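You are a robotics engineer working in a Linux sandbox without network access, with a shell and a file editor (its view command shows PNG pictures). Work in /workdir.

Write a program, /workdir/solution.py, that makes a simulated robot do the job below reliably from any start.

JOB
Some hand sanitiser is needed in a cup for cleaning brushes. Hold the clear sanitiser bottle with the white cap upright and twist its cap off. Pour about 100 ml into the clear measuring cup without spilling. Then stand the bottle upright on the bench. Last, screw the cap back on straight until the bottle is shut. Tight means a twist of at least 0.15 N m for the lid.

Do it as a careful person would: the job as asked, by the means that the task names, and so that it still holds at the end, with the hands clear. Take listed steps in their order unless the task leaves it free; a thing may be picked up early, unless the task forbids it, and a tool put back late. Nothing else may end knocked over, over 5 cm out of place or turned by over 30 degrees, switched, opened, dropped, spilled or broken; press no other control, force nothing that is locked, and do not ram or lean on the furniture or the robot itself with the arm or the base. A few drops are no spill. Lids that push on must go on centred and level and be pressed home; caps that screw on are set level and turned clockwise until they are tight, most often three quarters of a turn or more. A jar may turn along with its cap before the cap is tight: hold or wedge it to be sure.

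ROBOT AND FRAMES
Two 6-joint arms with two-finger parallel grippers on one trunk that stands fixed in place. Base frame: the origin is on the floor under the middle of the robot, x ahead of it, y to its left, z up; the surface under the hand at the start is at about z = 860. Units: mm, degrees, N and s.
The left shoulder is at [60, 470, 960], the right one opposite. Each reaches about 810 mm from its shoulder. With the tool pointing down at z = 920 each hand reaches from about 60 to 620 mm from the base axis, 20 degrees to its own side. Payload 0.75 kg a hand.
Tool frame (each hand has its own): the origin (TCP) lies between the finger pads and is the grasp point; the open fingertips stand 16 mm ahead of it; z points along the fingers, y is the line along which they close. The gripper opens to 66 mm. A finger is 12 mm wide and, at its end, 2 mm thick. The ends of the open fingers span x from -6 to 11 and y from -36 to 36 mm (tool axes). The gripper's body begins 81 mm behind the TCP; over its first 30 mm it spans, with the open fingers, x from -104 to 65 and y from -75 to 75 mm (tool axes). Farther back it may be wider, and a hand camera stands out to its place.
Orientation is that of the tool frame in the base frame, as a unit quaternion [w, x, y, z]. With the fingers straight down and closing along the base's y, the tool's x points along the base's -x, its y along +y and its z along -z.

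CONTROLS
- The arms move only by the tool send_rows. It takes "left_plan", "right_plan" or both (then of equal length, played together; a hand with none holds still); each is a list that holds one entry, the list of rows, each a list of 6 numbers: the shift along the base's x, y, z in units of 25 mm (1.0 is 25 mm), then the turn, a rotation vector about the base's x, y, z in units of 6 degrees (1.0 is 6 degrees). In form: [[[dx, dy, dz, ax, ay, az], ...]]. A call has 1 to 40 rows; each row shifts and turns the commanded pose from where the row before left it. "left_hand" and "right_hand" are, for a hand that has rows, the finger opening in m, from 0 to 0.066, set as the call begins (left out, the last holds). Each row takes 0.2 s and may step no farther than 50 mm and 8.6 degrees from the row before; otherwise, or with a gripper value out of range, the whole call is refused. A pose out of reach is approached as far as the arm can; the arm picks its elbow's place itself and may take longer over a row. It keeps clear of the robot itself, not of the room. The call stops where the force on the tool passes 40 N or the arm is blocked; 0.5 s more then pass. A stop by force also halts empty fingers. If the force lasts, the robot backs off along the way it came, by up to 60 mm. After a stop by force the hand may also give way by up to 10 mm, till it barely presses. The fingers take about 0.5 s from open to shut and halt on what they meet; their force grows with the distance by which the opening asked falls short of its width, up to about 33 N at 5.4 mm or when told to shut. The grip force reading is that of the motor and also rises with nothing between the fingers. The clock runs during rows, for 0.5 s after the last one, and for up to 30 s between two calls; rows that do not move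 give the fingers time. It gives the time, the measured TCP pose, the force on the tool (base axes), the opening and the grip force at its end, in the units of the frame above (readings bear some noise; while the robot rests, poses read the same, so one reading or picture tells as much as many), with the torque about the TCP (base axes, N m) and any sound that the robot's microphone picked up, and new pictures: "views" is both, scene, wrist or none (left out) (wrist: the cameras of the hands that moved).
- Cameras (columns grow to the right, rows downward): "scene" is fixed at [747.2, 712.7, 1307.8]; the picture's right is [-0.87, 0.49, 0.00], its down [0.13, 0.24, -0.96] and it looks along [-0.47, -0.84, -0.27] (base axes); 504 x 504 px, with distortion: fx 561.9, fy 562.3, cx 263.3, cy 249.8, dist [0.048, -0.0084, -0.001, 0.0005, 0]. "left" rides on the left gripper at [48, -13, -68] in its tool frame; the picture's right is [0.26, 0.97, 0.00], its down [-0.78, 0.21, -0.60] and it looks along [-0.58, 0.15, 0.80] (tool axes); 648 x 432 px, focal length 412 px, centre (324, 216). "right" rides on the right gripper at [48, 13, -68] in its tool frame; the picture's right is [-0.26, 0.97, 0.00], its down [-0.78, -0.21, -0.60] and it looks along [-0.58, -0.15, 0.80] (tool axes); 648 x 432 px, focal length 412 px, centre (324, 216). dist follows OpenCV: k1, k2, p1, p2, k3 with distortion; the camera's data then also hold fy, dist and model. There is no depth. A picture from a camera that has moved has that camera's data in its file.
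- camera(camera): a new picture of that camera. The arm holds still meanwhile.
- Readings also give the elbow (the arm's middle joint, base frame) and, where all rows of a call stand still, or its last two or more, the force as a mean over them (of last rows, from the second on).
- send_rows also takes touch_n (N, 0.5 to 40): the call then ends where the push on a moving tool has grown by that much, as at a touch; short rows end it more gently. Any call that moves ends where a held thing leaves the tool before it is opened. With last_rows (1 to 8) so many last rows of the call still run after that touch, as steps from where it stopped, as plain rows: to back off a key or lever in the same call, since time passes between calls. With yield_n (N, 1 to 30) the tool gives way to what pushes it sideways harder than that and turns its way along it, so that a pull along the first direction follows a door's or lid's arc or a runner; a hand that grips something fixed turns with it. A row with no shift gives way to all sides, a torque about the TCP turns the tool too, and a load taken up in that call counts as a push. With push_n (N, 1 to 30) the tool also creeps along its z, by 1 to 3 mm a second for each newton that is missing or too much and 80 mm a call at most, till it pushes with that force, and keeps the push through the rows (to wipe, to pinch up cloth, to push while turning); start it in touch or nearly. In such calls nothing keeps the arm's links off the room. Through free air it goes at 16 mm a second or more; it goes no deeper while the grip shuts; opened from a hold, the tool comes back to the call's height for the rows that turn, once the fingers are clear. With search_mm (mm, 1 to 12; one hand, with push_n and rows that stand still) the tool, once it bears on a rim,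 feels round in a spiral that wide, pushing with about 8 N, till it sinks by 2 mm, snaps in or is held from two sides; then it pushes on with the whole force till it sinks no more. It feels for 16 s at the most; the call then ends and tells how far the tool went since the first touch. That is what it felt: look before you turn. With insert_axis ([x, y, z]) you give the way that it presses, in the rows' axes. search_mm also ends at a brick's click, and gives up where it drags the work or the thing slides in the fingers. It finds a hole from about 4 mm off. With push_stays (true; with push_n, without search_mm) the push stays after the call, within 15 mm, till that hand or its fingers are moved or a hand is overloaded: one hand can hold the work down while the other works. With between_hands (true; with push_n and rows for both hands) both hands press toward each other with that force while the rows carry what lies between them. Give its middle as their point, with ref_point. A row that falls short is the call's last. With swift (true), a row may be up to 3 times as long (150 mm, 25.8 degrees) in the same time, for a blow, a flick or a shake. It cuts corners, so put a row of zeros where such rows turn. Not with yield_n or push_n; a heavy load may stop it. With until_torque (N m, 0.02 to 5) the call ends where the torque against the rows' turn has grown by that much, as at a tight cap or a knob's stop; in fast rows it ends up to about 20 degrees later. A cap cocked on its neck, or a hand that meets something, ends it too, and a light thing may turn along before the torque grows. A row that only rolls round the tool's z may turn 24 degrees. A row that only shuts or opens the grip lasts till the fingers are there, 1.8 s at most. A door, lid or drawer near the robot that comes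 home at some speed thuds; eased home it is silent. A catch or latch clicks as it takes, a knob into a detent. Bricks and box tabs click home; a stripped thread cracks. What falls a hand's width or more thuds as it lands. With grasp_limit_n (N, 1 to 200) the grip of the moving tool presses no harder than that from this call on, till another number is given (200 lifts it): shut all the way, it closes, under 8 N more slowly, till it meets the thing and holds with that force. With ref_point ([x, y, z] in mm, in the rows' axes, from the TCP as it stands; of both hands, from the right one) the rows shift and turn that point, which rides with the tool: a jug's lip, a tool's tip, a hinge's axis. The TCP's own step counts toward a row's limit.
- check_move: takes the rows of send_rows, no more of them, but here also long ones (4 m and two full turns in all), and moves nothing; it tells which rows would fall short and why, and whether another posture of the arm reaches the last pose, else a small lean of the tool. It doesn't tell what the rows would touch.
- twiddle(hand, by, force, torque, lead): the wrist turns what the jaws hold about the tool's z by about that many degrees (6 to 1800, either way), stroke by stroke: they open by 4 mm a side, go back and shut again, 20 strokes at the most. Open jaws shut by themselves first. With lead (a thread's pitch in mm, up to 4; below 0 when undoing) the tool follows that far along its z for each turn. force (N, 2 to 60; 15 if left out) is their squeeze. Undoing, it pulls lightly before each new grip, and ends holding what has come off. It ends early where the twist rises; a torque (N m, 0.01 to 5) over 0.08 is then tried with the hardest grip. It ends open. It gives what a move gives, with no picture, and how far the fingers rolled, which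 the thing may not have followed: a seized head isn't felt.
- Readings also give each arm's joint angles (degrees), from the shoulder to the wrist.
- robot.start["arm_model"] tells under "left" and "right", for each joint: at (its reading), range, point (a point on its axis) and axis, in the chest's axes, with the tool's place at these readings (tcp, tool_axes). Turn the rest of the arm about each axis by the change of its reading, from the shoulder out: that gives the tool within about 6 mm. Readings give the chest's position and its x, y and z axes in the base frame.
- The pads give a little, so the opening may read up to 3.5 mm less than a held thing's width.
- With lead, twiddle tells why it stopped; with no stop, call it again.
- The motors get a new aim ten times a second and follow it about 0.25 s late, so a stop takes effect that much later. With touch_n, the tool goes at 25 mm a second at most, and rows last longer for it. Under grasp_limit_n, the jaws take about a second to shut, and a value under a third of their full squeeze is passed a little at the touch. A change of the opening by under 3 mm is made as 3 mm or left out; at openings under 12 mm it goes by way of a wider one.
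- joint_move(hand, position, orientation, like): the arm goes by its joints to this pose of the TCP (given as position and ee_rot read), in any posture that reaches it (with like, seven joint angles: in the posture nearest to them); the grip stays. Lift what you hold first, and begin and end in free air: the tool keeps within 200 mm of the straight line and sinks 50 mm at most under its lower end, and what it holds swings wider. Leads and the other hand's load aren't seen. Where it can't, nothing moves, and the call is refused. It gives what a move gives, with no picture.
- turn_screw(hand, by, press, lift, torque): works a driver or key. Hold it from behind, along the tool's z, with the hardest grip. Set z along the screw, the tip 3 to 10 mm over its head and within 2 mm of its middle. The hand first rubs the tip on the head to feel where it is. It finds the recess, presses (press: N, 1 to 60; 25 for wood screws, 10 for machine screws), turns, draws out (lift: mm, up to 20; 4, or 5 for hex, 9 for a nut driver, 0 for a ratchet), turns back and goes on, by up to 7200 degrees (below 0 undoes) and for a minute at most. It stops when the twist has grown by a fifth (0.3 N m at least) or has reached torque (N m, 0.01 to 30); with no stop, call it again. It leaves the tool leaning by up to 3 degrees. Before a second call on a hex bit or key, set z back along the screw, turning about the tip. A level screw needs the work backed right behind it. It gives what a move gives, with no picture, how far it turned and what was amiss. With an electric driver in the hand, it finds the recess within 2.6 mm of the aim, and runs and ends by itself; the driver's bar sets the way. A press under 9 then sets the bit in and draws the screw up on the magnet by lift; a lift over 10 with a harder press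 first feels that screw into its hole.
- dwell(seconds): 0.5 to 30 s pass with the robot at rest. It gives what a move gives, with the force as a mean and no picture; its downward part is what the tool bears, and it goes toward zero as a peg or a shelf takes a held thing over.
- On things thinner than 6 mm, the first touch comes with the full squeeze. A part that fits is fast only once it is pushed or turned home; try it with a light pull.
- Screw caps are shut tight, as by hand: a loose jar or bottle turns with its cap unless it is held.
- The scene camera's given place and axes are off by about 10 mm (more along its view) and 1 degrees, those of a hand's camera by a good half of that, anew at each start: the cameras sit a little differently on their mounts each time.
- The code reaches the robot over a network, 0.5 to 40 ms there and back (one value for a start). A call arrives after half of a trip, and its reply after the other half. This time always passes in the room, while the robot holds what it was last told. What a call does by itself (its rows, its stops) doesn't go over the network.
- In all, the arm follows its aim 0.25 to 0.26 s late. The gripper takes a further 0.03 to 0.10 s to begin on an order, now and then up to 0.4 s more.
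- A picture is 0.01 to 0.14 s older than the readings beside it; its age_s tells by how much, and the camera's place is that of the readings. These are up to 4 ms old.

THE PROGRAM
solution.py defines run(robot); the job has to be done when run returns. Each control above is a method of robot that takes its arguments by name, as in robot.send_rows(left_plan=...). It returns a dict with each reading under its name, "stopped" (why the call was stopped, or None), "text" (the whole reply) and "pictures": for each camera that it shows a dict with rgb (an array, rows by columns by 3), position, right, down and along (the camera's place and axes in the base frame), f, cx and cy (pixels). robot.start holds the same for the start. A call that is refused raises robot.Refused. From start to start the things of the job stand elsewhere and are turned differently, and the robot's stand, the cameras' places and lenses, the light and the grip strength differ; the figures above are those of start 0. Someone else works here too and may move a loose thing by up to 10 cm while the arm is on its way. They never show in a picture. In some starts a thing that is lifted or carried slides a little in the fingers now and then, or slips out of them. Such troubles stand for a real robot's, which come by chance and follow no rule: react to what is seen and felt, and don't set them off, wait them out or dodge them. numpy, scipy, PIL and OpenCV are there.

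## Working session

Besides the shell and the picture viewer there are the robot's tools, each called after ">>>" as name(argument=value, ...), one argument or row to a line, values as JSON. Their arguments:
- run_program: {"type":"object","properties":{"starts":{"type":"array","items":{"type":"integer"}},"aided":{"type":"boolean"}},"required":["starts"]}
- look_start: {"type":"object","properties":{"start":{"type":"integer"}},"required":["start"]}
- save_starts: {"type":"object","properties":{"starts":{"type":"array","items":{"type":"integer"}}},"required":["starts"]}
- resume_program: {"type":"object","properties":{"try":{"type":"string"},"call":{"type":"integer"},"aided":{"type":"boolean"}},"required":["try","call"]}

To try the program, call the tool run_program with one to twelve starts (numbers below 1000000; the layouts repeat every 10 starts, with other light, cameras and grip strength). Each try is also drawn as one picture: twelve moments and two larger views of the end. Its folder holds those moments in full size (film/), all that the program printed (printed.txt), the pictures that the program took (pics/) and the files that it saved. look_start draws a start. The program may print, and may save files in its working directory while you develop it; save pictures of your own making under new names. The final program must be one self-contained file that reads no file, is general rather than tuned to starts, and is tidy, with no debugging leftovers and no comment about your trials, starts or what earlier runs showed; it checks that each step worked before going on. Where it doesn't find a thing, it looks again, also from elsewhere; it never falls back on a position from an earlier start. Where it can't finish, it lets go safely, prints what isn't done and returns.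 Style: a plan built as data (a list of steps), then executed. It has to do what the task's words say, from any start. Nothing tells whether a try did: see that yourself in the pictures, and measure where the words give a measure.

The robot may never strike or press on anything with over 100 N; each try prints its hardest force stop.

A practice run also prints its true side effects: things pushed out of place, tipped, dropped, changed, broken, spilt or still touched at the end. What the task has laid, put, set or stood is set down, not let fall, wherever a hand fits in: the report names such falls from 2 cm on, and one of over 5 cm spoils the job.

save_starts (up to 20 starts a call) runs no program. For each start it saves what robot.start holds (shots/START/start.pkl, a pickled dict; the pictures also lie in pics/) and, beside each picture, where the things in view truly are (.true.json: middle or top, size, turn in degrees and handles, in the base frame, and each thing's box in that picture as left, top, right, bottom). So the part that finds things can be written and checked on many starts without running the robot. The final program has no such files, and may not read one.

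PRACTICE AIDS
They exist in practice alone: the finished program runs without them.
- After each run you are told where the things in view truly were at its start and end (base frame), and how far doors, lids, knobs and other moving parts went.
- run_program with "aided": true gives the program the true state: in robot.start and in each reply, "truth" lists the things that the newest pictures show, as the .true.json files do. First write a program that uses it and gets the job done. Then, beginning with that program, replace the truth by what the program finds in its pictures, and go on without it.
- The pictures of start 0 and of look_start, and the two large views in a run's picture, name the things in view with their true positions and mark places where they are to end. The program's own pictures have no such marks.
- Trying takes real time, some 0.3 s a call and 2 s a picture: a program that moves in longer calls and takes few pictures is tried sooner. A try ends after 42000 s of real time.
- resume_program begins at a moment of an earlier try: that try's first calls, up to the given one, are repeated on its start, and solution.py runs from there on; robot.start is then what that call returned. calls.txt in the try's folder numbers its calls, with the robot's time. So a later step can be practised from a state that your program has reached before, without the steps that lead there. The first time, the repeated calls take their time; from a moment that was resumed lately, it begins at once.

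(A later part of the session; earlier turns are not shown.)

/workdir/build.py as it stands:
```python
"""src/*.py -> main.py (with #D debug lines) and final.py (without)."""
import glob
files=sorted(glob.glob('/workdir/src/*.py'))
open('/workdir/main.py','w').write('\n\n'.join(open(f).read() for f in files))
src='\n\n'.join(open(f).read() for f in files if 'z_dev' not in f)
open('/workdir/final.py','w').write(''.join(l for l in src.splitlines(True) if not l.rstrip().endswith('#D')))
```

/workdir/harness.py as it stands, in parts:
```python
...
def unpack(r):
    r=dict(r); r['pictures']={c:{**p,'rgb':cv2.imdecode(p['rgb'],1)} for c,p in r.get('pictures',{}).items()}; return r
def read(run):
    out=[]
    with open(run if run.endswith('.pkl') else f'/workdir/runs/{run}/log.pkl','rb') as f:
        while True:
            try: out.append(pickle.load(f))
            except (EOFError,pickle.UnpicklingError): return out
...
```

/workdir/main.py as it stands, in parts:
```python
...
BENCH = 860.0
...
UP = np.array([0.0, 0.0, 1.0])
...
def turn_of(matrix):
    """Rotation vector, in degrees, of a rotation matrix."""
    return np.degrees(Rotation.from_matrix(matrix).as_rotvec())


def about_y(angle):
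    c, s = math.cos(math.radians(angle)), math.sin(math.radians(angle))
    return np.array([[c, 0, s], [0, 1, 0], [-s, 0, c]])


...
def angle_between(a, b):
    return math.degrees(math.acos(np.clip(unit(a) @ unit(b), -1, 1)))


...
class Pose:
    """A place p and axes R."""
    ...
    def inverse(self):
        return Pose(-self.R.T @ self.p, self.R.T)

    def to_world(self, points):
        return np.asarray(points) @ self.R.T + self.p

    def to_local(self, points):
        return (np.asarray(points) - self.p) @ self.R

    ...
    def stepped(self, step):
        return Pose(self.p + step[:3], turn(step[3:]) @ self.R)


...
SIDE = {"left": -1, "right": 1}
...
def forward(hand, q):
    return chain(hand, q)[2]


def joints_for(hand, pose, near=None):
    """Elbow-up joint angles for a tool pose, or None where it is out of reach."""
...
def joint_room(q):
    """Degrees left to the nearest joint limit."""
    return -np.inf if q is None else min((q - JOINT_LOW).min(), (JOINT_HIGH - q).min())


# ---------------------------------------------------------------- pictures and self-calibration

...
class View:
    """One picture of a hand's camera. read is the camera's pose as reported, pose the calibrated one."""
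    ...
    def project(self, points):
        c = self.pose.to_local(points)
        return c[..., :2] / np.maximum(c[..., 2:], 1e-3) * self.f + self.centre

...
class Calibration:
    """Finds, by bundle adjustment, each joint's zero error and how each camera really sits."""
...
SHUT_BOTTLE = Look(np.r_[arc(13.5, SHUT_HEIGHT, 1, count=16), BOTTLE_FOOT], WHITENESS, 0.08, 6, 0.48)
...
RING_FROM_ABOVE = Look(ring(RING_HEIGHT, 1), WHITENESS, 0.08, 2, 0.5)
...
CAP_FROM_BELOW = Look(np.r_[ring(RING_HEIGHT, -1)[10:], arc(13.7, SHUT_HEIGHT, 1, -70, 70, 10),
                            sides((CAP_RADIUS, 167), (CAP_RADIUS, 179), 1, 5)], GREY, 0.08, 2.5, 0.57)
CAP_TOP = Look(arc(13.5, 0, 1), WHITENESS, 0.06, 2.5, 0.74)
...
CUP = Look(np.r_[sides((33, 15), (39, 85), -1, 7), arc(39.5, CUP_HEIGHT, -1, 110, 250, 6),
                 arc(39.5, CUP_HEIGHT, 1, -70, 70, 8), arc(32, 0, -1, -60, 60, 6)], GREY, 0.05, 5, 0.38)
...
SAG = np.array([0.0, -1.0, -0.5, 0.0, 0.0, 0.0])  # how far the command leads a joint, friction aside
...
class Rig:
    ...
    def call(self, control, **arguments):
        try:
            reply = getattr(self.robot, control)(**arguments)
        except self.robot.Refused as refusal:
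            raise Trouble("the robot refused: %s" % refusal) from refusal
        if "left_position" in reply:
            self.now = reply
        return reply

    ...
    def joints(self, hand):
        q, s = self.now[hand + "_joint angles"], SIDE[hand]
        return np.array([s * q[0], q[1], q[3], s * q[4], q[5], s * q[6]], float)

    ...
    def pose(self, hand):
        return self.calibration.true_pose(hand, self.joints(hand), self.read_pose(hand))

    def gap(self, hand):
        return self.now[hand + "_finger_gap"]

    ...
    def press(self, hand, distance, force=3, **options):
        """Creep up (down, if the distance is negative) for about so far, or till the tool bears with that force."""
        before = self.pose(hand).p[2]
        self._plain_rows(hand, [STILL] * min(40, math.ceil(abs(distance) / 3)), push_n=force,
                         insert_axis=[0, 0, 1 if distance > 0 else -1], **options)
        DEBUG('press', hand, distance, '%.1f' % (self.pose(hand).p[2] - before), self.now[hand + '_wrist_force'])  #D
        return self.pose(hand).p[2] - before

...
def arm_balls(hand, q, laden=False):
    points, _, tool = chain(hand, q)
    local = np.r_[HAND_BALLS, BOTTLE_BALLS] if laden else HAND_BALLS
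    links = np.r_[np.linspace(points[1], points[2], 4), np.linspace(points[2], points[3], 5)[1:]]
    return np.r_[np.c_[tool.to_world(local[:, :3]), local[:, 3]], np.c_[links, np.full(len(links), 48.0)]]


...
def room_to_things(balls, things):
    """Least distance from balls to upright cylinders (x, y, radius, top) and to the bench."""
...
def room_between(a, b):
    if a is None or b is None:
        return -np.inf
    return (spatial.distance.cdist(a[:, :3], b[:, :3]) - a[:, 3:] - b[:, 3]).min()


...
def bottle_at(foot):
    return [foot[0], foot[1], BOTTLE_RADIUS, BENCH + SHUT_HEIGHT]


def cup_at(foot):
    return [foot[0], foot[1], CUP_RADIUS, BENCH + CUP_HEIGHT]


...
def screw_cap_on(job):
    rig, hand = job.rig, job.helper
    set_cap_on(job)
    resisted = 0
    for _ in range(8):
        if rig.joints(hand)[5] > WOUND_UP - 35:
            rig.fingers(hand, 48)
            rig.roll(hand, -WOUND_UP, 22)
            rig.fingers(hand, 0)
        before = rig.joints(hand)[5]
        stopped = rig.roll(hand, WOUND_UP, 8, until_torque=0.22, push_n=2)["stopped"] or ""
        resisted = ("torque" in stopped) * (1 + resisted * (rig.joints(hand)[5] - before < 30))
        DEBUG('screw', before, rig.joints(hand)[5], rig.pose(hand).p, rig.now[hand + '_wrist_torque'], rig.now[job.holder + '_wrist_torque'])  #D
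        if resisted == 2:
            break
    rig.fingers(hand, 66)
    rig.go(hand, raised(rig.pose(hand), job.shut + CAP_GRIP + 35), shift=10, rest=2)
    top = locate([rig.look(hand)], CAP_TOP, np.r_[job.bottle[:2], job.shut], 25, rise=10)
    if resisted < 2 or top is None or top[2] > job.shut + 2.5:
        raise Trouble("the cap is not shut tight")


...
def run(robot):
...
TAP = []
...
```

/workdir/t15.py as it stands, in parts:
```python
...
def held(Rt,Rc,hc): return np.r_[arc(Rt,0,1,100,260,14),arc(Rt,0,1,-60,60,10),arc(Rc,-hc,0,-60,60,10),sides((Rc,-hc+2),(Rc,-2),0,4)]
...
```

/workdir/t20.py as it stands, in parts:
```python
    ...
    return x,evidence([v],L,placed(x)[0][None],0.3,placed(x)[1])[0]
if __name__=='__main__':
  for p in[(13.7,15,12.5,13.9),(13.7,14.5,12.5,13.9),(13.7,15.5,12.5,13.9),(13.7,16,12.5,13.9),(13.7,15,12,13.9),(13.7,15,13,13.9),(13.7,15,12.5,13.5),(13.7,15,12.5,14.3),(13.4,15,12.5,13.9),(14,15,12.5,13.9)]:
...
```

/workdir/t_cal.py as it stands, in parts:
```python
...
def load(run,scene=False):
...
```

View /workdir/view/a.png

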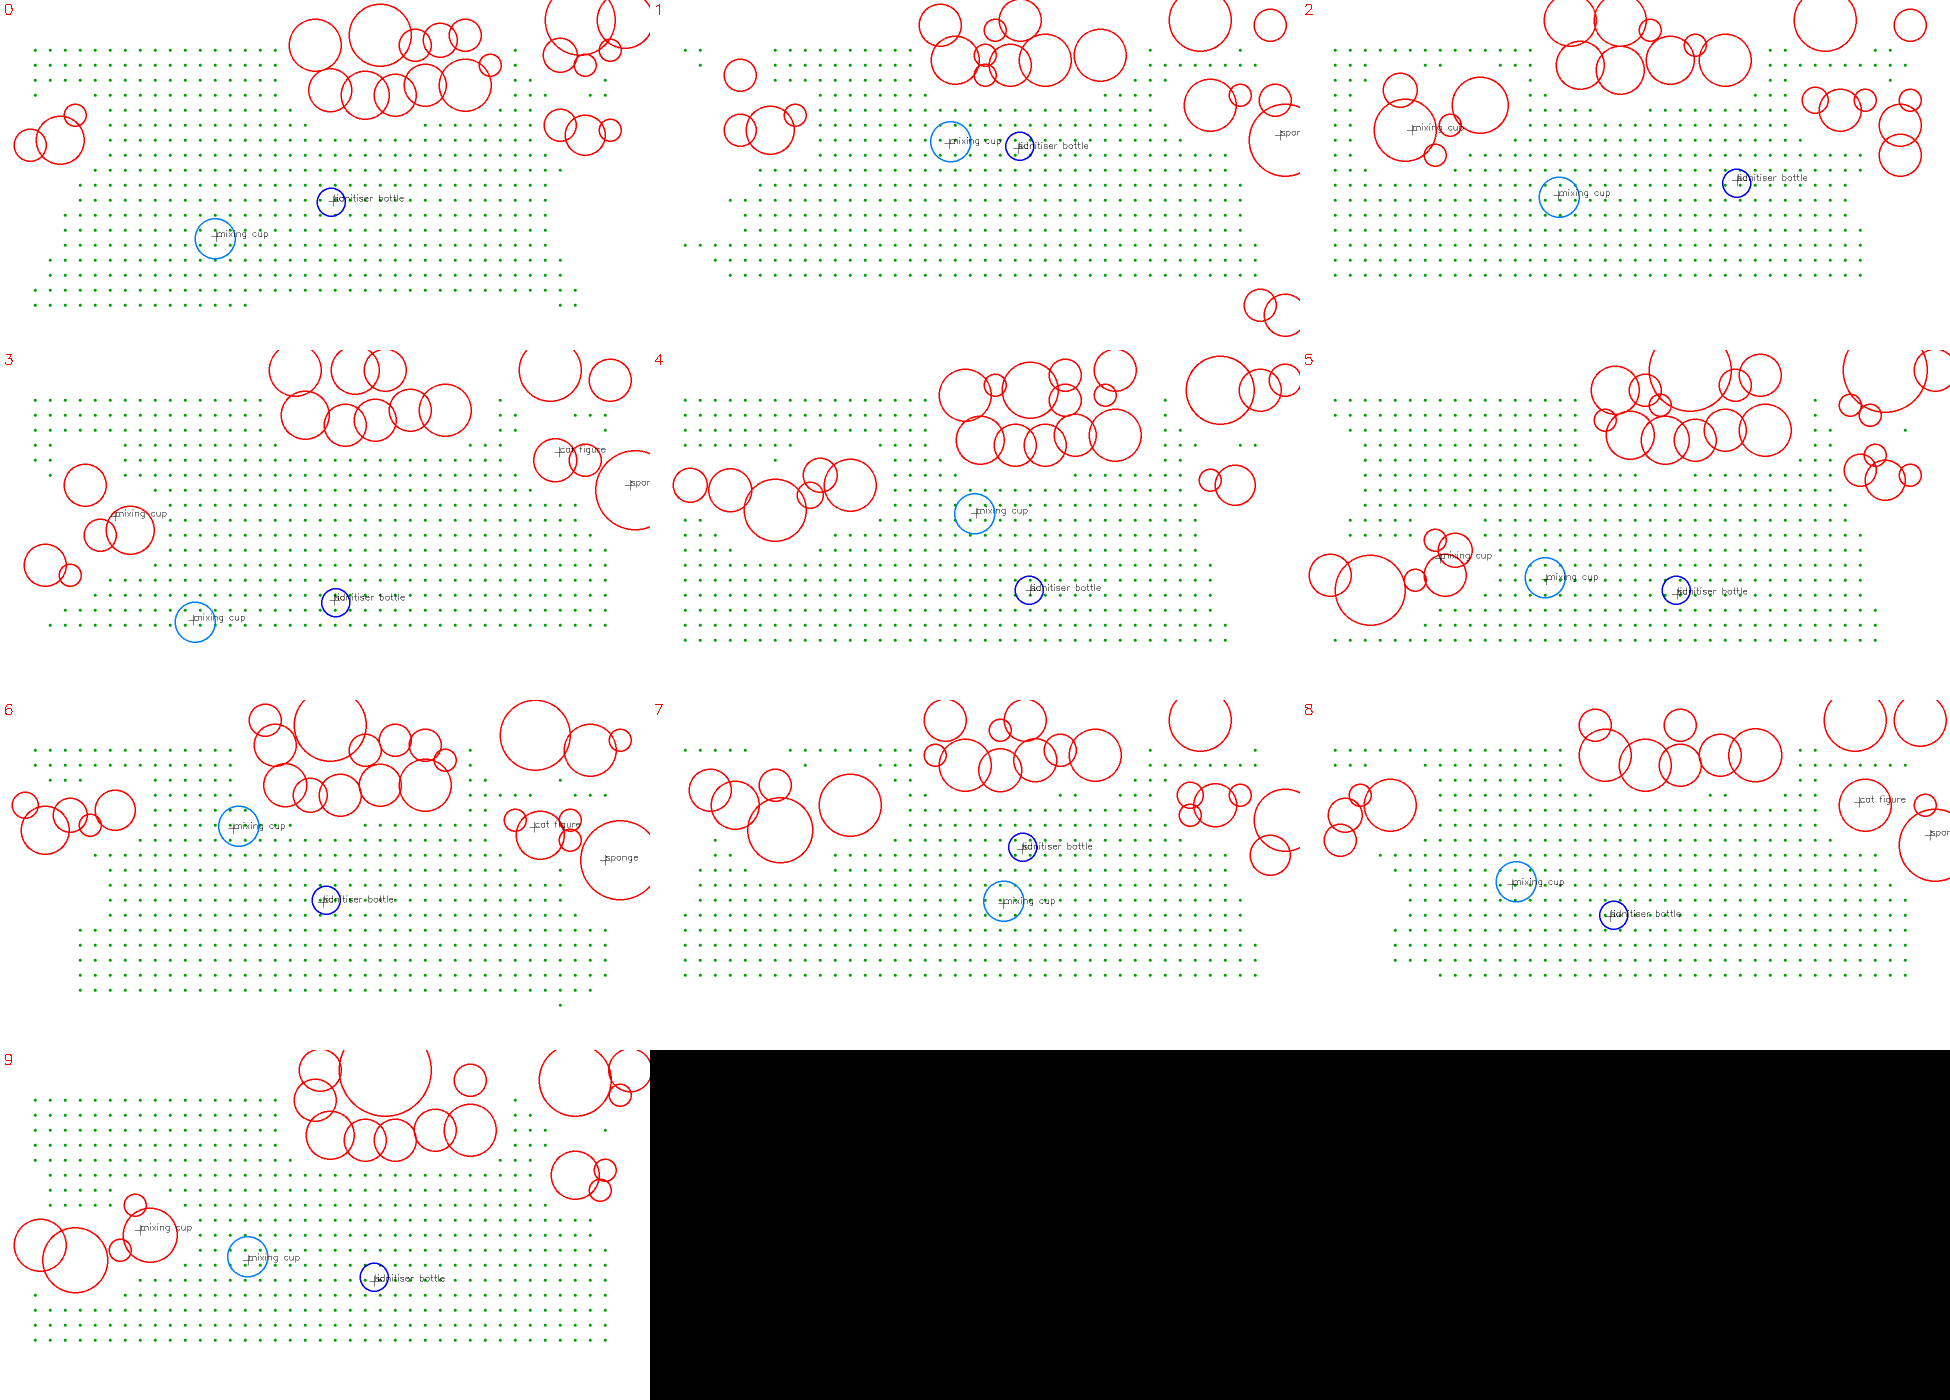

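```bash
cd /workdir && cat > fake.py <<'E'
"""Kinematic stand-in for the robot, with perception replaced by truth: tests planner + step logic."""
import sys,time,pickle,traceback
import harness,main
from main import *
START=harness.unpack(harness.read('008_start10')[0][2])
class Ref(Exception): pass
class Fake:
    Refused=Ref
    def __init__(s,lay,events=()):
        s.b0,s.cup,s.spots,s.others,*_=pickle.load(open(f'runs/008_start1{lay}/map.pkl','rb'))
        s.bottle=Pose(s.b0); s.cap=Pose(s.b0+UP*181); s.screw=0.0; s.on=True; s.vol=0.0; s.t=0.0; s.n=0; s.pics=0; s.events=list(events); s.flow=0
        s.q={}; s.gap={'left':66.,'right':66.}; s.held={}; s.worst={}
        for h in SIDE:
            q,k=START[h+'_joint angles'],SIDE[h]; s.q[h]=np.array([k*q[0],q[1],q[3],k*q[4],q[5],k*q[6]],float)
        s.aim={h:forward(h,s.q[h]+SAG) for h in SIDE}
        s.mount={h:forward(h,s.q[h]).inverse()*View(h,START['pictures'][h],None).read for h in SIDE}
        s.start=s.reply(); s.start['pictures']={h:s.pic(h) for h in SIDE}
    def tool(s,h): return forward(h,s.q[h])
    def pic(s,h):
        c=s.tool(h)*s.mount[h]; return dict(rgb=np.zeros((432,648,3),np.uint8),f=412.,cx=324,cy=216,position=c.p,right=c.R[:,0],down=c.R[:,1],along=c.R[:,2])
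    def reply(s,stopped=None):
        r=dict(t=s.t,stopped=stopped,text='',pictures={})
        for h in SIDE:
            T=s.tool(h); x,y,z,w=Rotation.from_matrix(T.R).as_quat(); q,k=s.q[h],SIDE[h]
            r.update({h+'_position':T.p,h+'_ee_rot':[w,x,y,z],h+'_finger_gap':s.gap[h],h+'_joint angles':[k*q[0],q[1],0,q[2],k*q[3],q[4],k*q[5]],h+'_wrist_force':0,h+'_wrist_torque':0})
        return r
    def tick(s,dt):
        s.t+=dt
        for h,(what,rel) in s.held.items():
            if what=='bottle':
                s.bottle=s.tool(h)*rel
                if s.on and not any(w=='cap' for w,_ in s.held.values()): s.cap=s.bottle*Pose(UP*(181+4.5*min(1,s.screw/270)))
            else:
                new=s.tool(h)*rel
                if s.on:
                    s.screw+=turn_of(new.R@s.cap.R.T)[2]
                    if s.screw>270 and new.p[2]>s.bottle.p[2]+192: s.on=False
                elif np.linalg.norm(new.p-s.bottle.to_world(UP*185.5))<2.5: s.on=True; s.screw=270
                s.cap=new
        tilt=angle_between(s.bottle.R[:,2],UP)
        if not s.on:
            head=max(0,(tilt-82)*14-s.vol); s.flow+=(head/2.4-s.flow)*min(1,dt/0.5); s.vol+=s.flow*dt
        for e in list(s.events):
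            if e(s): s.events.remove(e)
        B={h:arm_balls(h,s.q[h],s.held.get(h,[0])[0]=='bottle') for h in SIDE}
        for k,v in (('things',min(room_to_things(B[h],[cup_at(s.cup),*s.others]) for h in SIDE)),('arms',room_between(B['left'],B['right'])),('bench',min((B[h][:,2]-B[h][:,3]).min()-BENCH for h in SIDE)),
            ('bottle',min([room_to_things(B[h][8:],[bottle_at(s.bottle.p)]) for h in SIDE if s.bottle.p[2]<870],default=999))):
            if v<s.worst.get(k,(999,))[0]: s.worst[k]=(round(v),s.n)
    def camera(s,camera): s.n+=1; s.pics+=1; s.tick(0.15); return {'pictures':{camera:s.pic(camera)},'text':''}
    def joint_move(s,hand,position,orientation,like):
        s.n+=1; k=SIDE[hand]; q=np.array([k*like[0],like[1],like[3],k*like[4],like[5],k*like[6]]); a=s.q[hand]
        for x in np.linspace(a,q-SAG,15): s.q[hand]=x; s.tick(0.2)
        s.aim[hand]=forward(hand,q); return s.reply()
    def grip(s,h,to):
        T=s.tool(h)
        if to>0: s.gap[h]=to; s.held.pop(h,None); return
        b=T.to_local(s.bottle.to_world(UP*100)); c=T.to_local(s.cap.p)
        if np.abs(b[1:]).max()<8: s.gap[h]=51; s.held[h]=('bottle',T.inverse()*s.bottle)
        elif np.linalg.norm(c)<12: s.gap[h]=26; s.held[h]=('cap',T.inverse()*s.cap)
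        else: s.gap[h]=0
    def send_rows(s,push_n=None,insert_axis=None,until_torque=None,search_mm=None,**kw):
        s.n+=1; plans={h:kw[h+'_plan'][0] for h in SIDE if h+'_plan' in kw}; n=len(list(plans.values())[0]); assert 1<=n<=40 and all(len(p)==n for p in plans.values())
        for h in SIDE:
            if h+'_hand' in kw: s.grip(h,kw[h+'_hand']*1000)
        for k in range(n):
            for h,rows in plans.items():
                st=np.array(rows[k])*[25,25,25,6,6,6]; a=np.linalg.norm(st[3:])
                if np.linalg.norm(st[:3])>50 or a>(24 if a and abs(st[3:]@s.aim[h].R[:,2])/a>0.999 else 8.6): raise Ref('row too long %s'%st)
                what=s.held.get(h,[0])[0]
                if insert_axis:
                    d=insert_axis[2]*3
                    if what=='bottle': d=max(d,BENCH-s.bottle.p[2])
                    if what=='cap':
                        floor=s.bottle.p[2]+181+4.5*min(1,s.screw/270) if math.dist(s.cap.p[:2],s.bottle.p[:2])<20 else BENCH+16
                        d=max(d,floor-s.cap.p[2]) if not(s.on and s.screw<270) else floor-s.cap.p[2]
                    st[2]+=d
                elif push_n and what=='cap': st[2]=s.bottle.p[2]+181+4.5*min(1,s.screw/270)-s.cap.p[2]
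                if until_torque and s.on and s.screw<=0: s.tick(0.7); return s.reply('the torque grew by the amount asked')
                s.aim[h]=s.aim[h].stepped(st); q=joints_for(h,s.aim[h],s.q[h])
                if joint_room(q)<0 or np.abs(q-SAG-s.q[h]).max()>40 or abs(q[4])<8: print('  !! joints',s.n,h,q,s.q[h])
                s.q[h]=q-SAG
            s.tick(0.2)
        s.tick(0.5); return s.reply()
def patch(F):
    def inview(v,p): x,y=v.project(p); return 0<x<648 and 0<y<432 and v.pose.to_local(p)[2]>0
    def locate(views,look,near,half,rise=3.0):
        if look is CUP: p,m=F.cup,F.cup+UP*50
        elif look is CAP_TOP: p=m=F.cap.p
        else:
            p,m=F.bottle.p,F.bottle.to_world(UP*170)
            if F.on and look is RING_FROM_ABOVE or not F.on and (look is SHUT_BOTTLE or look is CAP_FROM_BELOW): return None
        return p.copy() if (np.abs(p-near)<=np.r_[np.broadcast_to(half,2),rise+6]).all() and any(inview(v,m) for v in views) else None
    main.locate=locate
    main.bottle_in_hand=lambda v,tool: tool.inverse()*F.bottle if v.hand in F.held else None
    main.cap_in_hand=lambda v,tool: (tool.inverse()*Pose(F.cap.p,tool.R@about_y(180)) if v.hand in F.held else None)
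    main.read_cup=lambda *a: F.vol if F.vol>12 else None
    main.map_bench=lambda v,k:(F.spots,F.others)
    Calibration.add=lambda s,v:None; Calibration.solve=lambda s:1000
def go(lay,events=(),verbose=False):
    F=Fake(lay,events); patch(F); main.TAP[:]=[F] if verbose else []; t=time.process_time()
    try: main.run(F)
    except Exception: traceback.print_exc()
    print(lay,'t %.0f calls %d pics %d cpu %.0f'%(F.t,F.n,F.pics,time.process_time()-t),'vol %.0f on %s screw %.0f'%(F.vol,F.on,F.screw),F.b0,F.bottle.p,F.gap,F.worst)
if __name__=='__main__':
    for a in sys.argv[1:] or '0123456789': go(int(a[0]),verbose='v' in a)
E
time python3 fake.py 0v 2>&1 | grep -v settle | cut -c1-200 | head -120
```

```text
0 t0 STEP find the bottle and the cup
18 t25 cal [0. 0. 0. 0. 0. 0. 0. 0. 0. 0. 0. 0. 0. 0. 0. 0. 0. 0. 0. 0. 0. 0. 0. 0.] [0. 0. 0.]
18 t25 STEP share the work between the hands
18 t25 hands right [270. 130. 860.] 70.70995378081128
20 t29 STEP take the bottle
33 t46 STEP stand the bottle where both hands reach it
43 t56 press right -17.72063570071873 -2.7 0
51 t62 STEP twist the cap off
63 t83 press left 12 12.0 0
65 t86 STEP lay the cap down
68 t94 press left -50.65074371387823 -34.7 0
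71 t97 STEP bring the cup into view
71 t97 pour 81.59946351939399 -1 [ 367.5  379.1 1002.6] [ -5.6 -37.  -92.7]
75 t102 STEP pour 100 ml
86 t111 dose 67.3 67.3 None 0.0 [-17.3   2.6 154.3]
88 t112 dose 68.6 68.6 None 0.0 [-16.    2.4 150.9]
90 t113 dose 69.9 69.9 None 0.0 [-16.4   2.4 151.3]
92 t114 dose 71.2 71.2 None 0.0 [-15.3   2.2 148.5]
94 t116 dose 72.5 72.5 None 0.0 [-15.9   2.4 149.4]
96 t117 dose 73.8 73.8 None 0.0 [-14.8   2.1 146.5]
98 t118 dose 75.1 75.1 None 0.0 [-15.3   2.3 147.5]
100 t119 dose 76.4 76.4 None 0.0 [-14.3   2.  144.6]
102 t120 dose 77.7 77.7 None 0.0 [-14.8   2.3 145.5]
104 t121 dose 79.0 79.0 None 0.0 [-13.7   2.  142.6]
106 t122 dose 80.3 80.3 None 0.0 [-14.3   2.2 143.5]
108 t123 dose 81.6 81.5 None 0.0 [-13.3   1.9 140.7]
110 t124 dose 82.9 82.9 None 0.0 [-13.7   2.2 141.5]
112 t125 dose 84.2 84.2 13.560805423746933 0.6 [-12.7   1.8 138.6]
114 t126 dose 85.0 85.0 24.182874856168457 6.3 [-13.3   2.1 139.9]
116 t127 dose 85.8 85.8 34.94045315392041 8.7 [-12.3   1.7 137.8]
118 t128 dose 86.3 86.3 44.58037645462512 9.0 [-12.9   2.1 139.6]
120 t129 dose 86.8 86.8 53.239251060106106 8.5 [-11.9   1.6 137.6]
122 t130 dose 87.4 87.3 61.40912621866612 8.1 [-12.6   2.  139.3]
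124 t131 dose 87.9 88.0 69.61463831676737 7.9 [-11.6   1.6 137.3]
126 t132 dose 88.6 88.5 77.88937816195313 7.9 [-12.2   2.  139.1]
128 t133 dose 88.8 88.8 84.45969268760324 6.9 [-11.3   1.5 137.1]
130 t134 dose 89.1 89.1 89.98572401115916 5.9 [-12.1   1.9 138.9]
132 t135 dose 89.5 89.5 95.52006187061865 5.5 [-11.1   1.5 136.9]
134 t139 still 96.99739892890702
135 t143 STEP stand the bottle on the bench
145 t155 press right -54.72727275909631 -39.7 0
153 t162 STEP screw the cap on
176 t189 press left -24 -20.6 0
176 t189 seat [-1.2  5.7  4.5]
177 t198 screw -159.847765977813 160.19458205528485 [ 270.6  142.7 1048.5] 0 0
181 t212 screw -160.19713983275975 160.19597371863566 [ 270.6  142.7 1048.5] 0 0
185 t226 screw -160.20012556147634 160.1986794815169 [ 270.6  142.7 1048.5] 0 0
189 t240 screw -160.2031106436306 160.20139736672016 [ 270.6  142.7 1048.5] 0 0
193 t255 screw -160.2061151253654 160.2041435616689 [ 270.6  142.7 1048.5] 0 0
197 t269 screw -160.20915653938476 160.20692799200398 [ 270.6  142.7 1048.5] 0 0
201 t283 screw -160.21224560651694 160.20974783648134 [ 270.6  142.7 1048.5] 0 0
205 t297 screw -160.21537883348282 160.21258697308957 [ 270.6  142.7 1048.4] 0 0
Trying to screw the cap on: the cap is not shut tight.
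208 t300 STEP screw the cap on
220 t321 press left 12 12.0 0
238 t339 press left -24 3.0 0
238 t339 seat [1.4 1.7 4.5]
239 t348 screw -159.1075699002794 159.82706891902566 [ 275.5  140.6 1043.9] 0 0
243 t362 screw -159.84052996309222 159.84360145894422 [ 275.5  140.6 1043.9] 0 0
247 t376 screw -159.84331096216383 159.84636841557466 [ 275.5  140.6 1043.9] 0 0
251 t391 screw -159.845921101645 159.84904385419796 [ 275.5  140.6 1043.7] 0 0
255 t405 screw -159.84844328690903 159.85171540477964 [ 275.5  140.6 1043.5] 0 0
259 t419 screw -159.85096623579832 159.85447725100184 [ 275.5  140.6 1043.5] 0 0
263 t433 screw -159.85358806196288 159.85738235059165 [ 275.5  140.6 1043.5] 0 0
267 t447 screw -159.85636564663827 159.8604107539495 [ 275.5  140.6 1043.7] 0 0
Trying to screw the cap on: the cap is not shut tight.
270 t450 STEP screw the cap on
282 t470 press left 12 12.0 0
300 t489 press left -24 3.0 0
300 t489 seat [1.4 1.7 4.5]
301 t498 screw -159.0097742037318 159.83808399319554 [ 275.7  141.6 1044. ] 0 0
305 t512 screw -159.84053983649284 159.8435616017741 [ 275.7  141.6 1044. ] 0 0
309 t526 screw -159.8432612828777 159.8462838950516 [ 275.7  141.6 1043.8] 0 0
313 t540 screw -159.84581727020947 159.84890334537204 [ 275.7  141.6 1043.6] 0 0
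317 t555 screw -159.84827689924398 159.85153189536473 [ 275.7  141.6 1043.4] 0 0
321 t569 screw -159.85075826775227 159.85428464925917 [ 275.7  141.6 1043.4] 0 0
325 t583 screw -159.85338203757004 159.8572209253983 [ 275.7  141.6 1043.5] 0 0
329 t597 screw -159.85620799710662 159.86030784636813 [ 275.7  141.6 1043.7] 0 0
Trying to screw the cap on: the cap is not shut tight.
332 t600 STEP screw the cap on
344 t620 press left 12 12.0 0
362 t639 press left -24 3.0 0
362 t639 seat [1.4 1.7 4.5]
363 t648 screw -159.00974122896298 159.83808401689143 [ 275.7  141.6 1044. ] 0 0
367 t662 screw -159.84053987574916 159.8435616707007 [ 275.7  141.6 1044. ] 0 0
371 t676 screw -159.84326129061077 159.84628389491976 [ 275.7  141.6 1043.8] 0 0
375 t690 screw -159.84581723017294 159.8489032911828 [ 275.7  141.6 1043.6] 0 0
379 t705 screw -159.84827681816245 159.85153183294057 [ 275.7  141.6 1043.4] 0 0
383 t719 screw -159.85075817513479 159.85428463570418 [ 275.7  141.6 1043.4] 0 0
387 t733 screw -159.85338197373076 159.85722100129502 [ 275.7  141.6 1043.5] 0 0
391 t747 screw -159.85620799390333 159.86030801327294 [ 275.7  141.6 1043.7] 0 0
Trying to screw the cap on: the cap is not shut tight.
394 t750 STEP screw the cap on
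406 t770 press left 12 12.0 0
424 t789 press left -24 3.0 0
424 t789 seat [1.4 1.7 4.5]
425 t798 screw -159.0097410425813 159.83808402170672 [ 275.7  141.6 1044. ] 0 0
429 t812 screw -159.8405398810795 159.84356167636435 [ 275.7  141.6 1044. ] 0 0
433 t826 screw -159.84326129630412 159.84628390091515 [ 275.7  141.6 1043.8] 0 0
437 t840 screw -159.84581723622037 159.84890329733716 [ 275.7  141.6 1043.6] 0 0
441 t855 screw -159.8482768243763 159.85153183897833 [ 275.7  141.6 1043.4] 0 0
445 t869 screw -159.85075818121814 159.854284641375 [ 275.7  141.6 1043.4] 0 0
449 t883 screw -159.85338197941735 159.8572210065038 [ 275.7  141.6 1043.5] 0 0
453 t897 screw -159.85620799910095 159.86030801814604 [ 275.7  141.6 1043.7] 0 0
Trying to screw the cap on: the cap is not shut tight.
456 t900 STEP let go safely
456 t900 STEP let go safely
458 t902 STEP let go safely
Not done: screw the cap on; take the hands away.
0 t 912 calls 463 pics 81 cpu 4 vol 97 on False screw 320 [445.2 -12.7 860. ] [272. 136. 860.] {'left': 66.0, 'right': 66.0} {'things': (-1, 133), 'arms': (11, 62), 'bench': (-32, 458), 'bottle': (-28
real	0m4.730s
user	0m4.659s
sys	0m0.067s
```

```bash
cd /workdir && python3 - <<'E'
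s=open('fake.py').read()
s=s.replace("                s.q[h]=q-SAG\n","                s.q[h]=q-SAG if push_n else np.clip(s.q[h],q-SAG-DEAD_BAND/2,q-SAG+DEAD_BAND/2)\n")
s=s.replace("for x in np.linspace(a,q-SAG,15):","for x in np.linspace(a,q-SAG-np.sign(q-a)*DEAD_BAND/2,15):")
s=s.replace("                s.aim[h]=s.aim[h].stepped(st);","                if push_n: s.aim[h]=forward(h,s.q[h]+SAG)\n                s.aim[h]=s.aim[h].stepped(st);")
s=s.replace("            s.tick(0.2)\n        s.tick(0.5); return","            s.tick(0.2)\n        if push_n: s.aim[h]=forward(h,s.q[h]+SAG+np.sign(s.q[h]-q0[h])*(np.abs(s.q[h]-q0[h])>0.2)*DEAD_BAND/2)\n        s.tick(0.5); return")
s=s.replace("        for k in range(n):\n            for h,rows","        q0={h:s.q[h].copy() for h in SIDE}\n        for k in range(n):\n            for h,rows")
open('fake.py','w').write(s)
E
time python3 fake.py 2>&1 | cut -c1-250 | head -60
```

```text
Done: the cup reads 97 ml, and the bottle stands shut.
0 t 183 calls 162 pics 65 cpu 3 vol 97 on True screw -2 [445.2 -12.7 860. ] [269.9 129.5 860. ] {'left': 66.0, 'right': 66.0} {'things': (3, 125), 'arms': (9, 159), 'bench': (-8, 132), 'bottle': (-28, 32)}
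Done: the cup reads 97 ml, and the bottle stands shut.
1 t 184 calls 162 pics 65 cpu 3 vol 97 on True screw -2 [557.6 -89.  860. ] [329.8  99.6 860. ] {'left': 66.0, 'right': 66.0} {'things': (3, 125), 'arms': (13, 159), 'bench': (-8, 33), 'bottle': (-28, 32)}
Done: the cup reads 97 ml, and the bottle stands shut.
2 t 185 calls 163 pics 65 cpu 2 vol 97 on True screw -2 [ 483.6 -223.5  860. ] [329.8  99.6 860. ] {'left': 66.0, 'right': 66.0} {'things': (3, 125), 'arms': (13, 160), 'bench': (-8, 158), 'bottle': (-28, 32)}
Done: the cup reads 97 ml, and the bottle stands shut.
3 t 182 calls 162 pics 65 cpu 2 vol 97 on True screw -2 [345.  -21.4 860. ] [359.8 129.6 860. ] {'left': 66.0, 'right': 66.0} {'things': (3, 125), 'arms': (17, 159), 'bench': (-8, 33), 'bottle': (-28, 32)}
Done: the cup reads 97 ml, and the bottle stands shut.
4 t 181 calls 162 pics 65 cpu 3 vol 97 on True screw -2 [ 369.1 -108.   860. ] [ 359.9 -109.6  860. ] {'left': 66.0, 'right': 66.0} {'things': (3, 125), 'arms': (17, 159), 'bench': (-8, 132), 'bottle': (-28, 32)}
Done: the cup reads 97 ml, and the bottle stands shut.
5 t 182 calls 162 pics 65 cpu 3 vol 97 on True screw -2 [ 369.1 -102.1  860. ] [299.8 -79.6 860. ] {'left': 66.0, 'right': 66.0} {'things': (4, 125), 'arms': (12, 159), 'bench': (-8, 32), 'bottle': (-28, 32)}
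Done: the cup reads 97 ml, and the bottle stands shut.
6 t 186 calls 163 pics 65 cpu 2 vol 97 on True screw -2 [449.2  -2.2 860. ] [ 359.8 -109.6  860. ] {'left': 66.0, 'right': 66.0} {'things': (3, 125), 'arms': (17, 160), 'bench': (-8, 40), 'bottle': (-28, 32)}
Done: the cup reads 97 ml, and the bottle stands shut.
7 t 186 calls 162 pics 65 cpu 2 vol 97 on True screw -2 [555.6 -95.1 860. ] [299.7  69.7 860. ] {'left': 66.0, 'right': 66.0} {'things': (3, 125), 'arms': (10, 159), 'bench': (-8, 132), 'bottle': (-28, 32)}
Done: the cup reads 97 ml, and the bottle stands shut.
8 t 185 calls 162 pics 65 cpu 2 vol 97 on True screw -2 [419.6  22.9 860. ] [ 359.7 -109.6  860. ] {'left': 66.0, 'right': 66.0} {'things': (3, 125), 'arms': (17, 159), 'bench': (-8, 132), 'bottle': (-28, 32)}
Done: the cup reads 97 ml, and the bottle stands shut.
9 t 182 calls 162 pics 65 cpu 3 vol 97 on True screw -2 [395.5 -98.2 860. ] [ 359.4 -109.8  860. ] {'left': 66.0, 'right': 66.0} {'things': (3, 125), 'arms': (16, 159), 'bench': (-8, 157), 'bottle': (-28, 32)}
real	0m25.233s
user	0m25.065s
sys	0m0.042s
```

```bash
cd /workdir && cat > dev_solution.py <<'E'
import sys
sys.path.insert(0,'/workdir')
import harness,main
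def go(tap):
    main.TAP.append(tap); main.run(tap)
def run(robot): harness.run(robot,go)
E
cat solution.py; cp dev_solution.py solution.py; python3 build.py
```

```text
import sys
sys.path.insert(0,'/workdir')
import harness,exp3
def run(robot): harness.run(robot,exp3.run)
```

>>> run_program(
  starts=[20,21,22,24,26,27],
)

```text
start 20: the program ran to its end; ended at 279 s after 145 calls; force stops 0; side effects: none; picture: runs/009_start20/film.png
truly, at the start (base frame, mm): sanitiser bottle middle [448.0, -17.0, 949.0], turned -29.0 degrees; mixing cup middle [377.0, 217.0, 908.0], turned 45.0 degrees; pouring bench top [650.0, 100.0, 860.0], turned -90.0 degrees; lid middle [448.0, -17.0, 1033.0], turned -29.0 degrees; cat figure middle [596.0, -519.0, 934.0], turned -104.0 degrees; sponge middle [530.0, -660.0, 876.0]
truly, at the end (base frame, mm): sanitiser bottle middle [262.0, 108.0, 949.0], turned -9.0 degrees; mixing cup middle [377.0, 217.0, 908.0], turned 45.0 degrees; lid middle [262.0, 108.0, 1036.0], turned 97.0 degrees
truly, parts that move: turntable dial turns from 0 (shut) to 120 (open) degrees: 0 at the start, 0 to 0 on the way, 0 at the end; pouring turntable plate turns from 0 (shut) to 360 (open) degrees: -0 at the start, -0 to -0 on the way, -0 at the end

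start 21: the program ran to its end; ended at 137 s after 86 calls; force stops 0; side effects: sanitiser tipped; picture: runs/009_start21/film.png
truly, at the start (base frame, mm): sanitiser bottle middle [553.0, -86.0, 949.0], turned 78.0 degrees; mixing cup middle [563.0, 51.0, 908.0], turned 9.0 degrees; pouring bench top [700.0, 150.0, 860.0], turned -90.0 degrees; lid middle [553.0, -86.0, 1033.0], turned 78.0 degrees
truly, at the end (base frame, mm): sanitiser bottle middle [298.0, 56.0, 888.0], turned 156.0 degrees; mixing cup middle [563.0, 51.0, 908.0], turned 9.0 degrees; lid middle [263.0, -24.0, 888.0], turned 156.0 degrees
truly, parts that move: turntable dial turns from 0 (shut) to 120 (open) degrees: 0 at the start, 0 to 0 on the way, 0 at the end; pouring turntable plate turns from 0 (shut) to 360 (open) degrees: -0 at the start, -0 to -0 on the way, -0 at the end; pouring bench b one drawer slides from 0 (shut) to 400 (open) mm: 0 at the start, 0 to 0 on the way, 0 at the end; pouring bench b two drawer slides from 0 (shut) to 400 (open) mm: 0 at the start, 0 to 0 on the way, 0 at the end

start 22: the program ran to its end; ended at 0 s after 0 calls; force stops 0; side effects: none; picture: runs/009_start22/film.png
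truly, at the start (base frame, mm): sanitiser bottle middle [489.0, -224.0, 949.0], turned -110.0 degrees; mixing cup middle [459.0, 133.0, 908.0], turned -71.0 degrees; pouring bench top [700.0, 200.0, 860.0], turned -90.0 degrees; lid middle [489.0, -224.0, 1033.0], turned -110.0 degrees
truly, at the end (base frame, mm): sanitiser bottle middle [489.0, -224.0, 949.0], turned -110.0 degrees; mixing cup middle [459.0, 133.0, 908.0], turned -71.0 degrees; pouring bench top [700.0, 200.0, 860.0], turned -90.0 degrees; lid middle [489.0, -224.0, 1033.0], turned -110.0 degrees
EXC hand, way in ways.items()}, 45, 8, rest=4)
                                                 ~~~^^^^
TypeError: 'NoneType' object is not subscriptable

start 24: the program ran to its end; ended at 152 s after 96 calls; force stops 0; side effects: sanitiser/cap is still touched; picture: runs/009_start24/film.png
truly, at the start (base frame, mm): sanitiser bottle middle [369.0, -111.0, 949.0], turned 83.0 degrees; mixing cup middle [524.0, -2.0, 908.0], turned -13.0 degrees; pouring bench top [650.0, 100.0, 860.0], turned -90.0 degrees; lid middle [369.0, -111.0, 1033.0], turned 83.0 degrees
truly, at the end (base frame, mm): sanitiser bottle middle [359.0, -108.0, 949.0], turned 88.0 degrees; mixing cup middle [524.0, -2.0, 908.0], turned -13.0 degrees; pouring bench top [650.0, 100.0, 860.0], turned -90.0 degrees; lid middle [272.0, -337.0, 1180.0], turned 134.0 degrees
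truly, parts that move: turntable dial turns from 0 (shut) to 120 (open) degrees: 0 at the start, 0 to 0 on the way, 0 at the end; pouring turntable plate turns from 0 (shut) to 360 (open) degrees: -0 at the start, -0 to -0 on the way, -0 at the end

start 26: the program ran to its end; ended at 0 s after 0 calls; force stops 0; side effects: none; picture: runs/009_start26/film.png
truly, at the start (base frame, mm): sanitiser bottle middle [446.0, 4.0, 949.0], turned -161.0 degrees; mixing cup middle [593.0, 183.0, 908.0], turned 158.0 degrees; pouring bench top [650.0, 200.0, 860.0], turned -90.0 degrees; lid middle [446.0, 4.0, 1033.0], turned -161.0 degrees
truly, at the end (base frame, mm): sanitiser bottle middle [446.0, 4.0, 949.0], turned -161.0 degrees; mixing cup middle [593.0, 183.0, 908.0], turned 158.0 degrees; pouring bench top [650.0, 200.0, 860.0], turned -90.0 degrees; lid middle [446.0, 4.0, 1033.0], turned -161.0 degrees
EXC hand, way in ways.items()}, 45, 8, rest=4)
                                                 ~~~^^^^
TypeError: 'NoneType' object is not subscriptable

start 27: the program ran to its end; ended at 0 s after 0 calls; force stops 0; side effects: none; picture: runs/009_start27/film.png
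truly, at the start (base frame, mm): sanitiser bottle middle [552.0, -94.0, 949.0], turned -135.0 degrees; mixing cup middle [443.0, -57.0, 908.0], turned 36.0 degrees; pouring bench top [700.0, 150.0, 860.0], turned -90.0 degrees; lid middle [552.0, -94.0, 1033.0], turned -135.0 degrees
truly, at the end (base frame, mm): sanitiser bottle middle [552.0, -94.0, 949.0], turned -135.0 degrees; mixing cup middle [443.0, -57.0, 908.0], turned 36.0 degrees; pouring bench top [700.0, 150.0, 860.0], turned -90.0 degrees; lid middle [552.0, -94.0, 1033.0], turned -135.0 degrees
EXC hand, way in ways.items()}, 45, 8, rest=4)
                                                 ~~~^^^^
TypeError: 'NoneType' object is not subscriptable
```

```bash
cd /workdir && cut -c1-220 runs/009_start20/out.txt | sed 's/  */ /g' | grep -v 'STEP let' | head -150
```

```text
0 t0 STEP find the bottle and the cup
18 t23 cal [ 0. 0.2 -0. 0.6 1.6 -3.1 -1.2 1.7 -2.4 0.4 0.1 0.1 0.2 -0.4 0.4 0.8 -0.7 2.6 3.3 0.9 -7.3 0.1 -0.1 -0. ] [ 0. 0. -0.3]
18 t23 locate ['SHUT_BOTTLE'] 0.72 [445.8 -15.6 860.1] [-34.2 -15.6 0.1]
18 t23 locate ['CUP'] 0.59 [372.8 218.2 861.4] [-107.2 218.2 1.4]
18 t23 STEP share the work between the hands
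18 t23 hands right [270. 130. 860.] 70.70995378081128
20 t33 STEP take the bottle
24 t37 locate ['SHUT_BOTTLE'] 0.87 [448.4 -11.3 856.7] [ 2.5 4.3 -3.3]
28 t44 locate ['CAP_FROM_BELOW'] 0.75 [444.8 -14.7 860.3] [-3.6 -3.4 0.3]
30 t46 locate ['CAP_FROM_BELOW'] 0.79 [445. -14.3 860.4] [0.2 0.4 0.4]
31 t48 settle right [ 0.3 0.6 -1. 0.2 -0.1 -0.4]
33 t49 held 0.78 [98.4 0.7 1.3 0.6]
33 t49 STEP stand the bottle where both hands reach it
35 t50 held 0.78 [98.3 0.8 1.2 0.9]
37 t54 held 0.73 [97.9 1.5 1.6 0.5]
38 t55 settle right [ 0.6 0.2 -0.3 0.2 0. -0.3]
39 t55 held 0.73 [97.7 1.6 1.4 0.6]
40 t58 press right -29.501684144516048 -12.4 [-2.0, -5.7, 7.1]
42 t59 locate ['RING_FROM_BELOW'] 0.72 [271. 131.8 859.2] [ 0.6 2. -0.8]
43 t60 settle right [ 0.1 -0.9 4.8 0.2 -0.1 -0.4]
44 t61 settle right [ 1.2 0.1 -0.5 0. 0.1 0. ]
46 t62 held 0.73 [100.1 -0. 1.6 -1.1]
46 t62 STEP twist the cap off
50 t68 locate ['CAP_TOP'] 0.87 [ 264.8 130.3 1041.7] [-5.4 -2.1 0.7]
51 t69 settle left [ 0.1 0.1 -1. 0.2 -0. 0.4]
54 t79 press left 12 4.7 [-1.7, 3.8, -9.0]
55 t80 press left -7.695021127804239 0.4 [2.1, -1.9, -0.3]
60 t95 press left 12 6.9 [-2.7, 6.7, -8.8]
61 t96 press left -9.888754556775211 -0.1 [6.3, -10.6, 8.3]
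66 t111 press left 12 6.3 [-9.1, 12.6, -10.0]
67 t112 press left -9.290838574138888 -0.6 [0.3, -2.3, 6.8]
72 t127 press left 12 4.9 [-7.3, 11.8, -8.6]
73 t128 press left -7.887527898817325 0.2 [-1.6, 0.3, 1.9]
Trying to twist the cap off: the cap does not come off.
76 t134 STEP twist the cap off
81 t139 locate ['CAP_TOP'] 0.87 [ 262.4 129.1 1048.4] [-7.9 -3.3 7.4]
82 t140 settle left [ 0.8 0.1 -0.2 -0.4 -0.2 0.4]
 [84 send_rows t=145.4] stopped in row 14 (left hand): the held thing left the tool; the commanded pose is now the measured one
85 t147 press left 12 4.7 [-6.0, 9.8, -7.8]
86 t148 press left -7.719511372168881 -0.0 [4.8, -8.2, 6.8]
91 t161 press left 12 3.5 [-1.8, 4.2, -8.3]
92 t162 press left -6.514525078364386 0.3 [3.3, -5.4, 2.5]
97 t177 press left 12 6.3 [-7.0, 14.2, -8.8]
98 t178 press left -9.319768623423442 -0.2 [1.6, -2.8, 8.2]
103 t193 press left 12 8.0 [-7.9, 12.6, -10.2]
104 t194 press left -10.992149925846434 -1.0 [0.8, -1.1, 6.3]
Trying to twist the cap off: the cap does not come off.
107 t201 STEP twist the cap off
112 t205 locate ['CAP_TOP'] 0.87 [ 263.4 131.5 1045.4] [-6.9 -0.9 4.4]
113 t207 settle left [-0.1 -0.1 -0.5 -0.1 -0.2 0.1]
116 t217 press left 12 5.6 [-0.2, 2.5, -8.1]
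117 t218 press left -8.627663874759492 0.4 [2.7, -4.5, -0.8]
 [121 send_rows t=226.9] stopped in row 10 (left hand): the held thing left the tool; the commanded pose is now the measured one
122 t228 press left 12 4.8 [-5.7, 9.5, -9.2]
123 t229 press left -7.808247089215001 0.2 [2.2, -5.3, 5.9]
128 t242 press left 12 6.0 [-5.4, 9.0, -8.9]
129 t244 press left -8.980583225466717 0.2 [-0.8, -0.3, 2.1]
134 t258 press left 12 6.9 [-8.1, 12.5, -9.6]
135 t260 press left -9.894426846625265 0.1 [0.1, -2.1, 6.1]
Trying to twist the cap off: the cap does not come off.
Not done: twist the cap off; lay the cap down; bring the cup into view; pour 100 ml; stand the bottle on the bench; screw the cap on; take the hands away.
real 1932 s cpu 11 s calls 145
```

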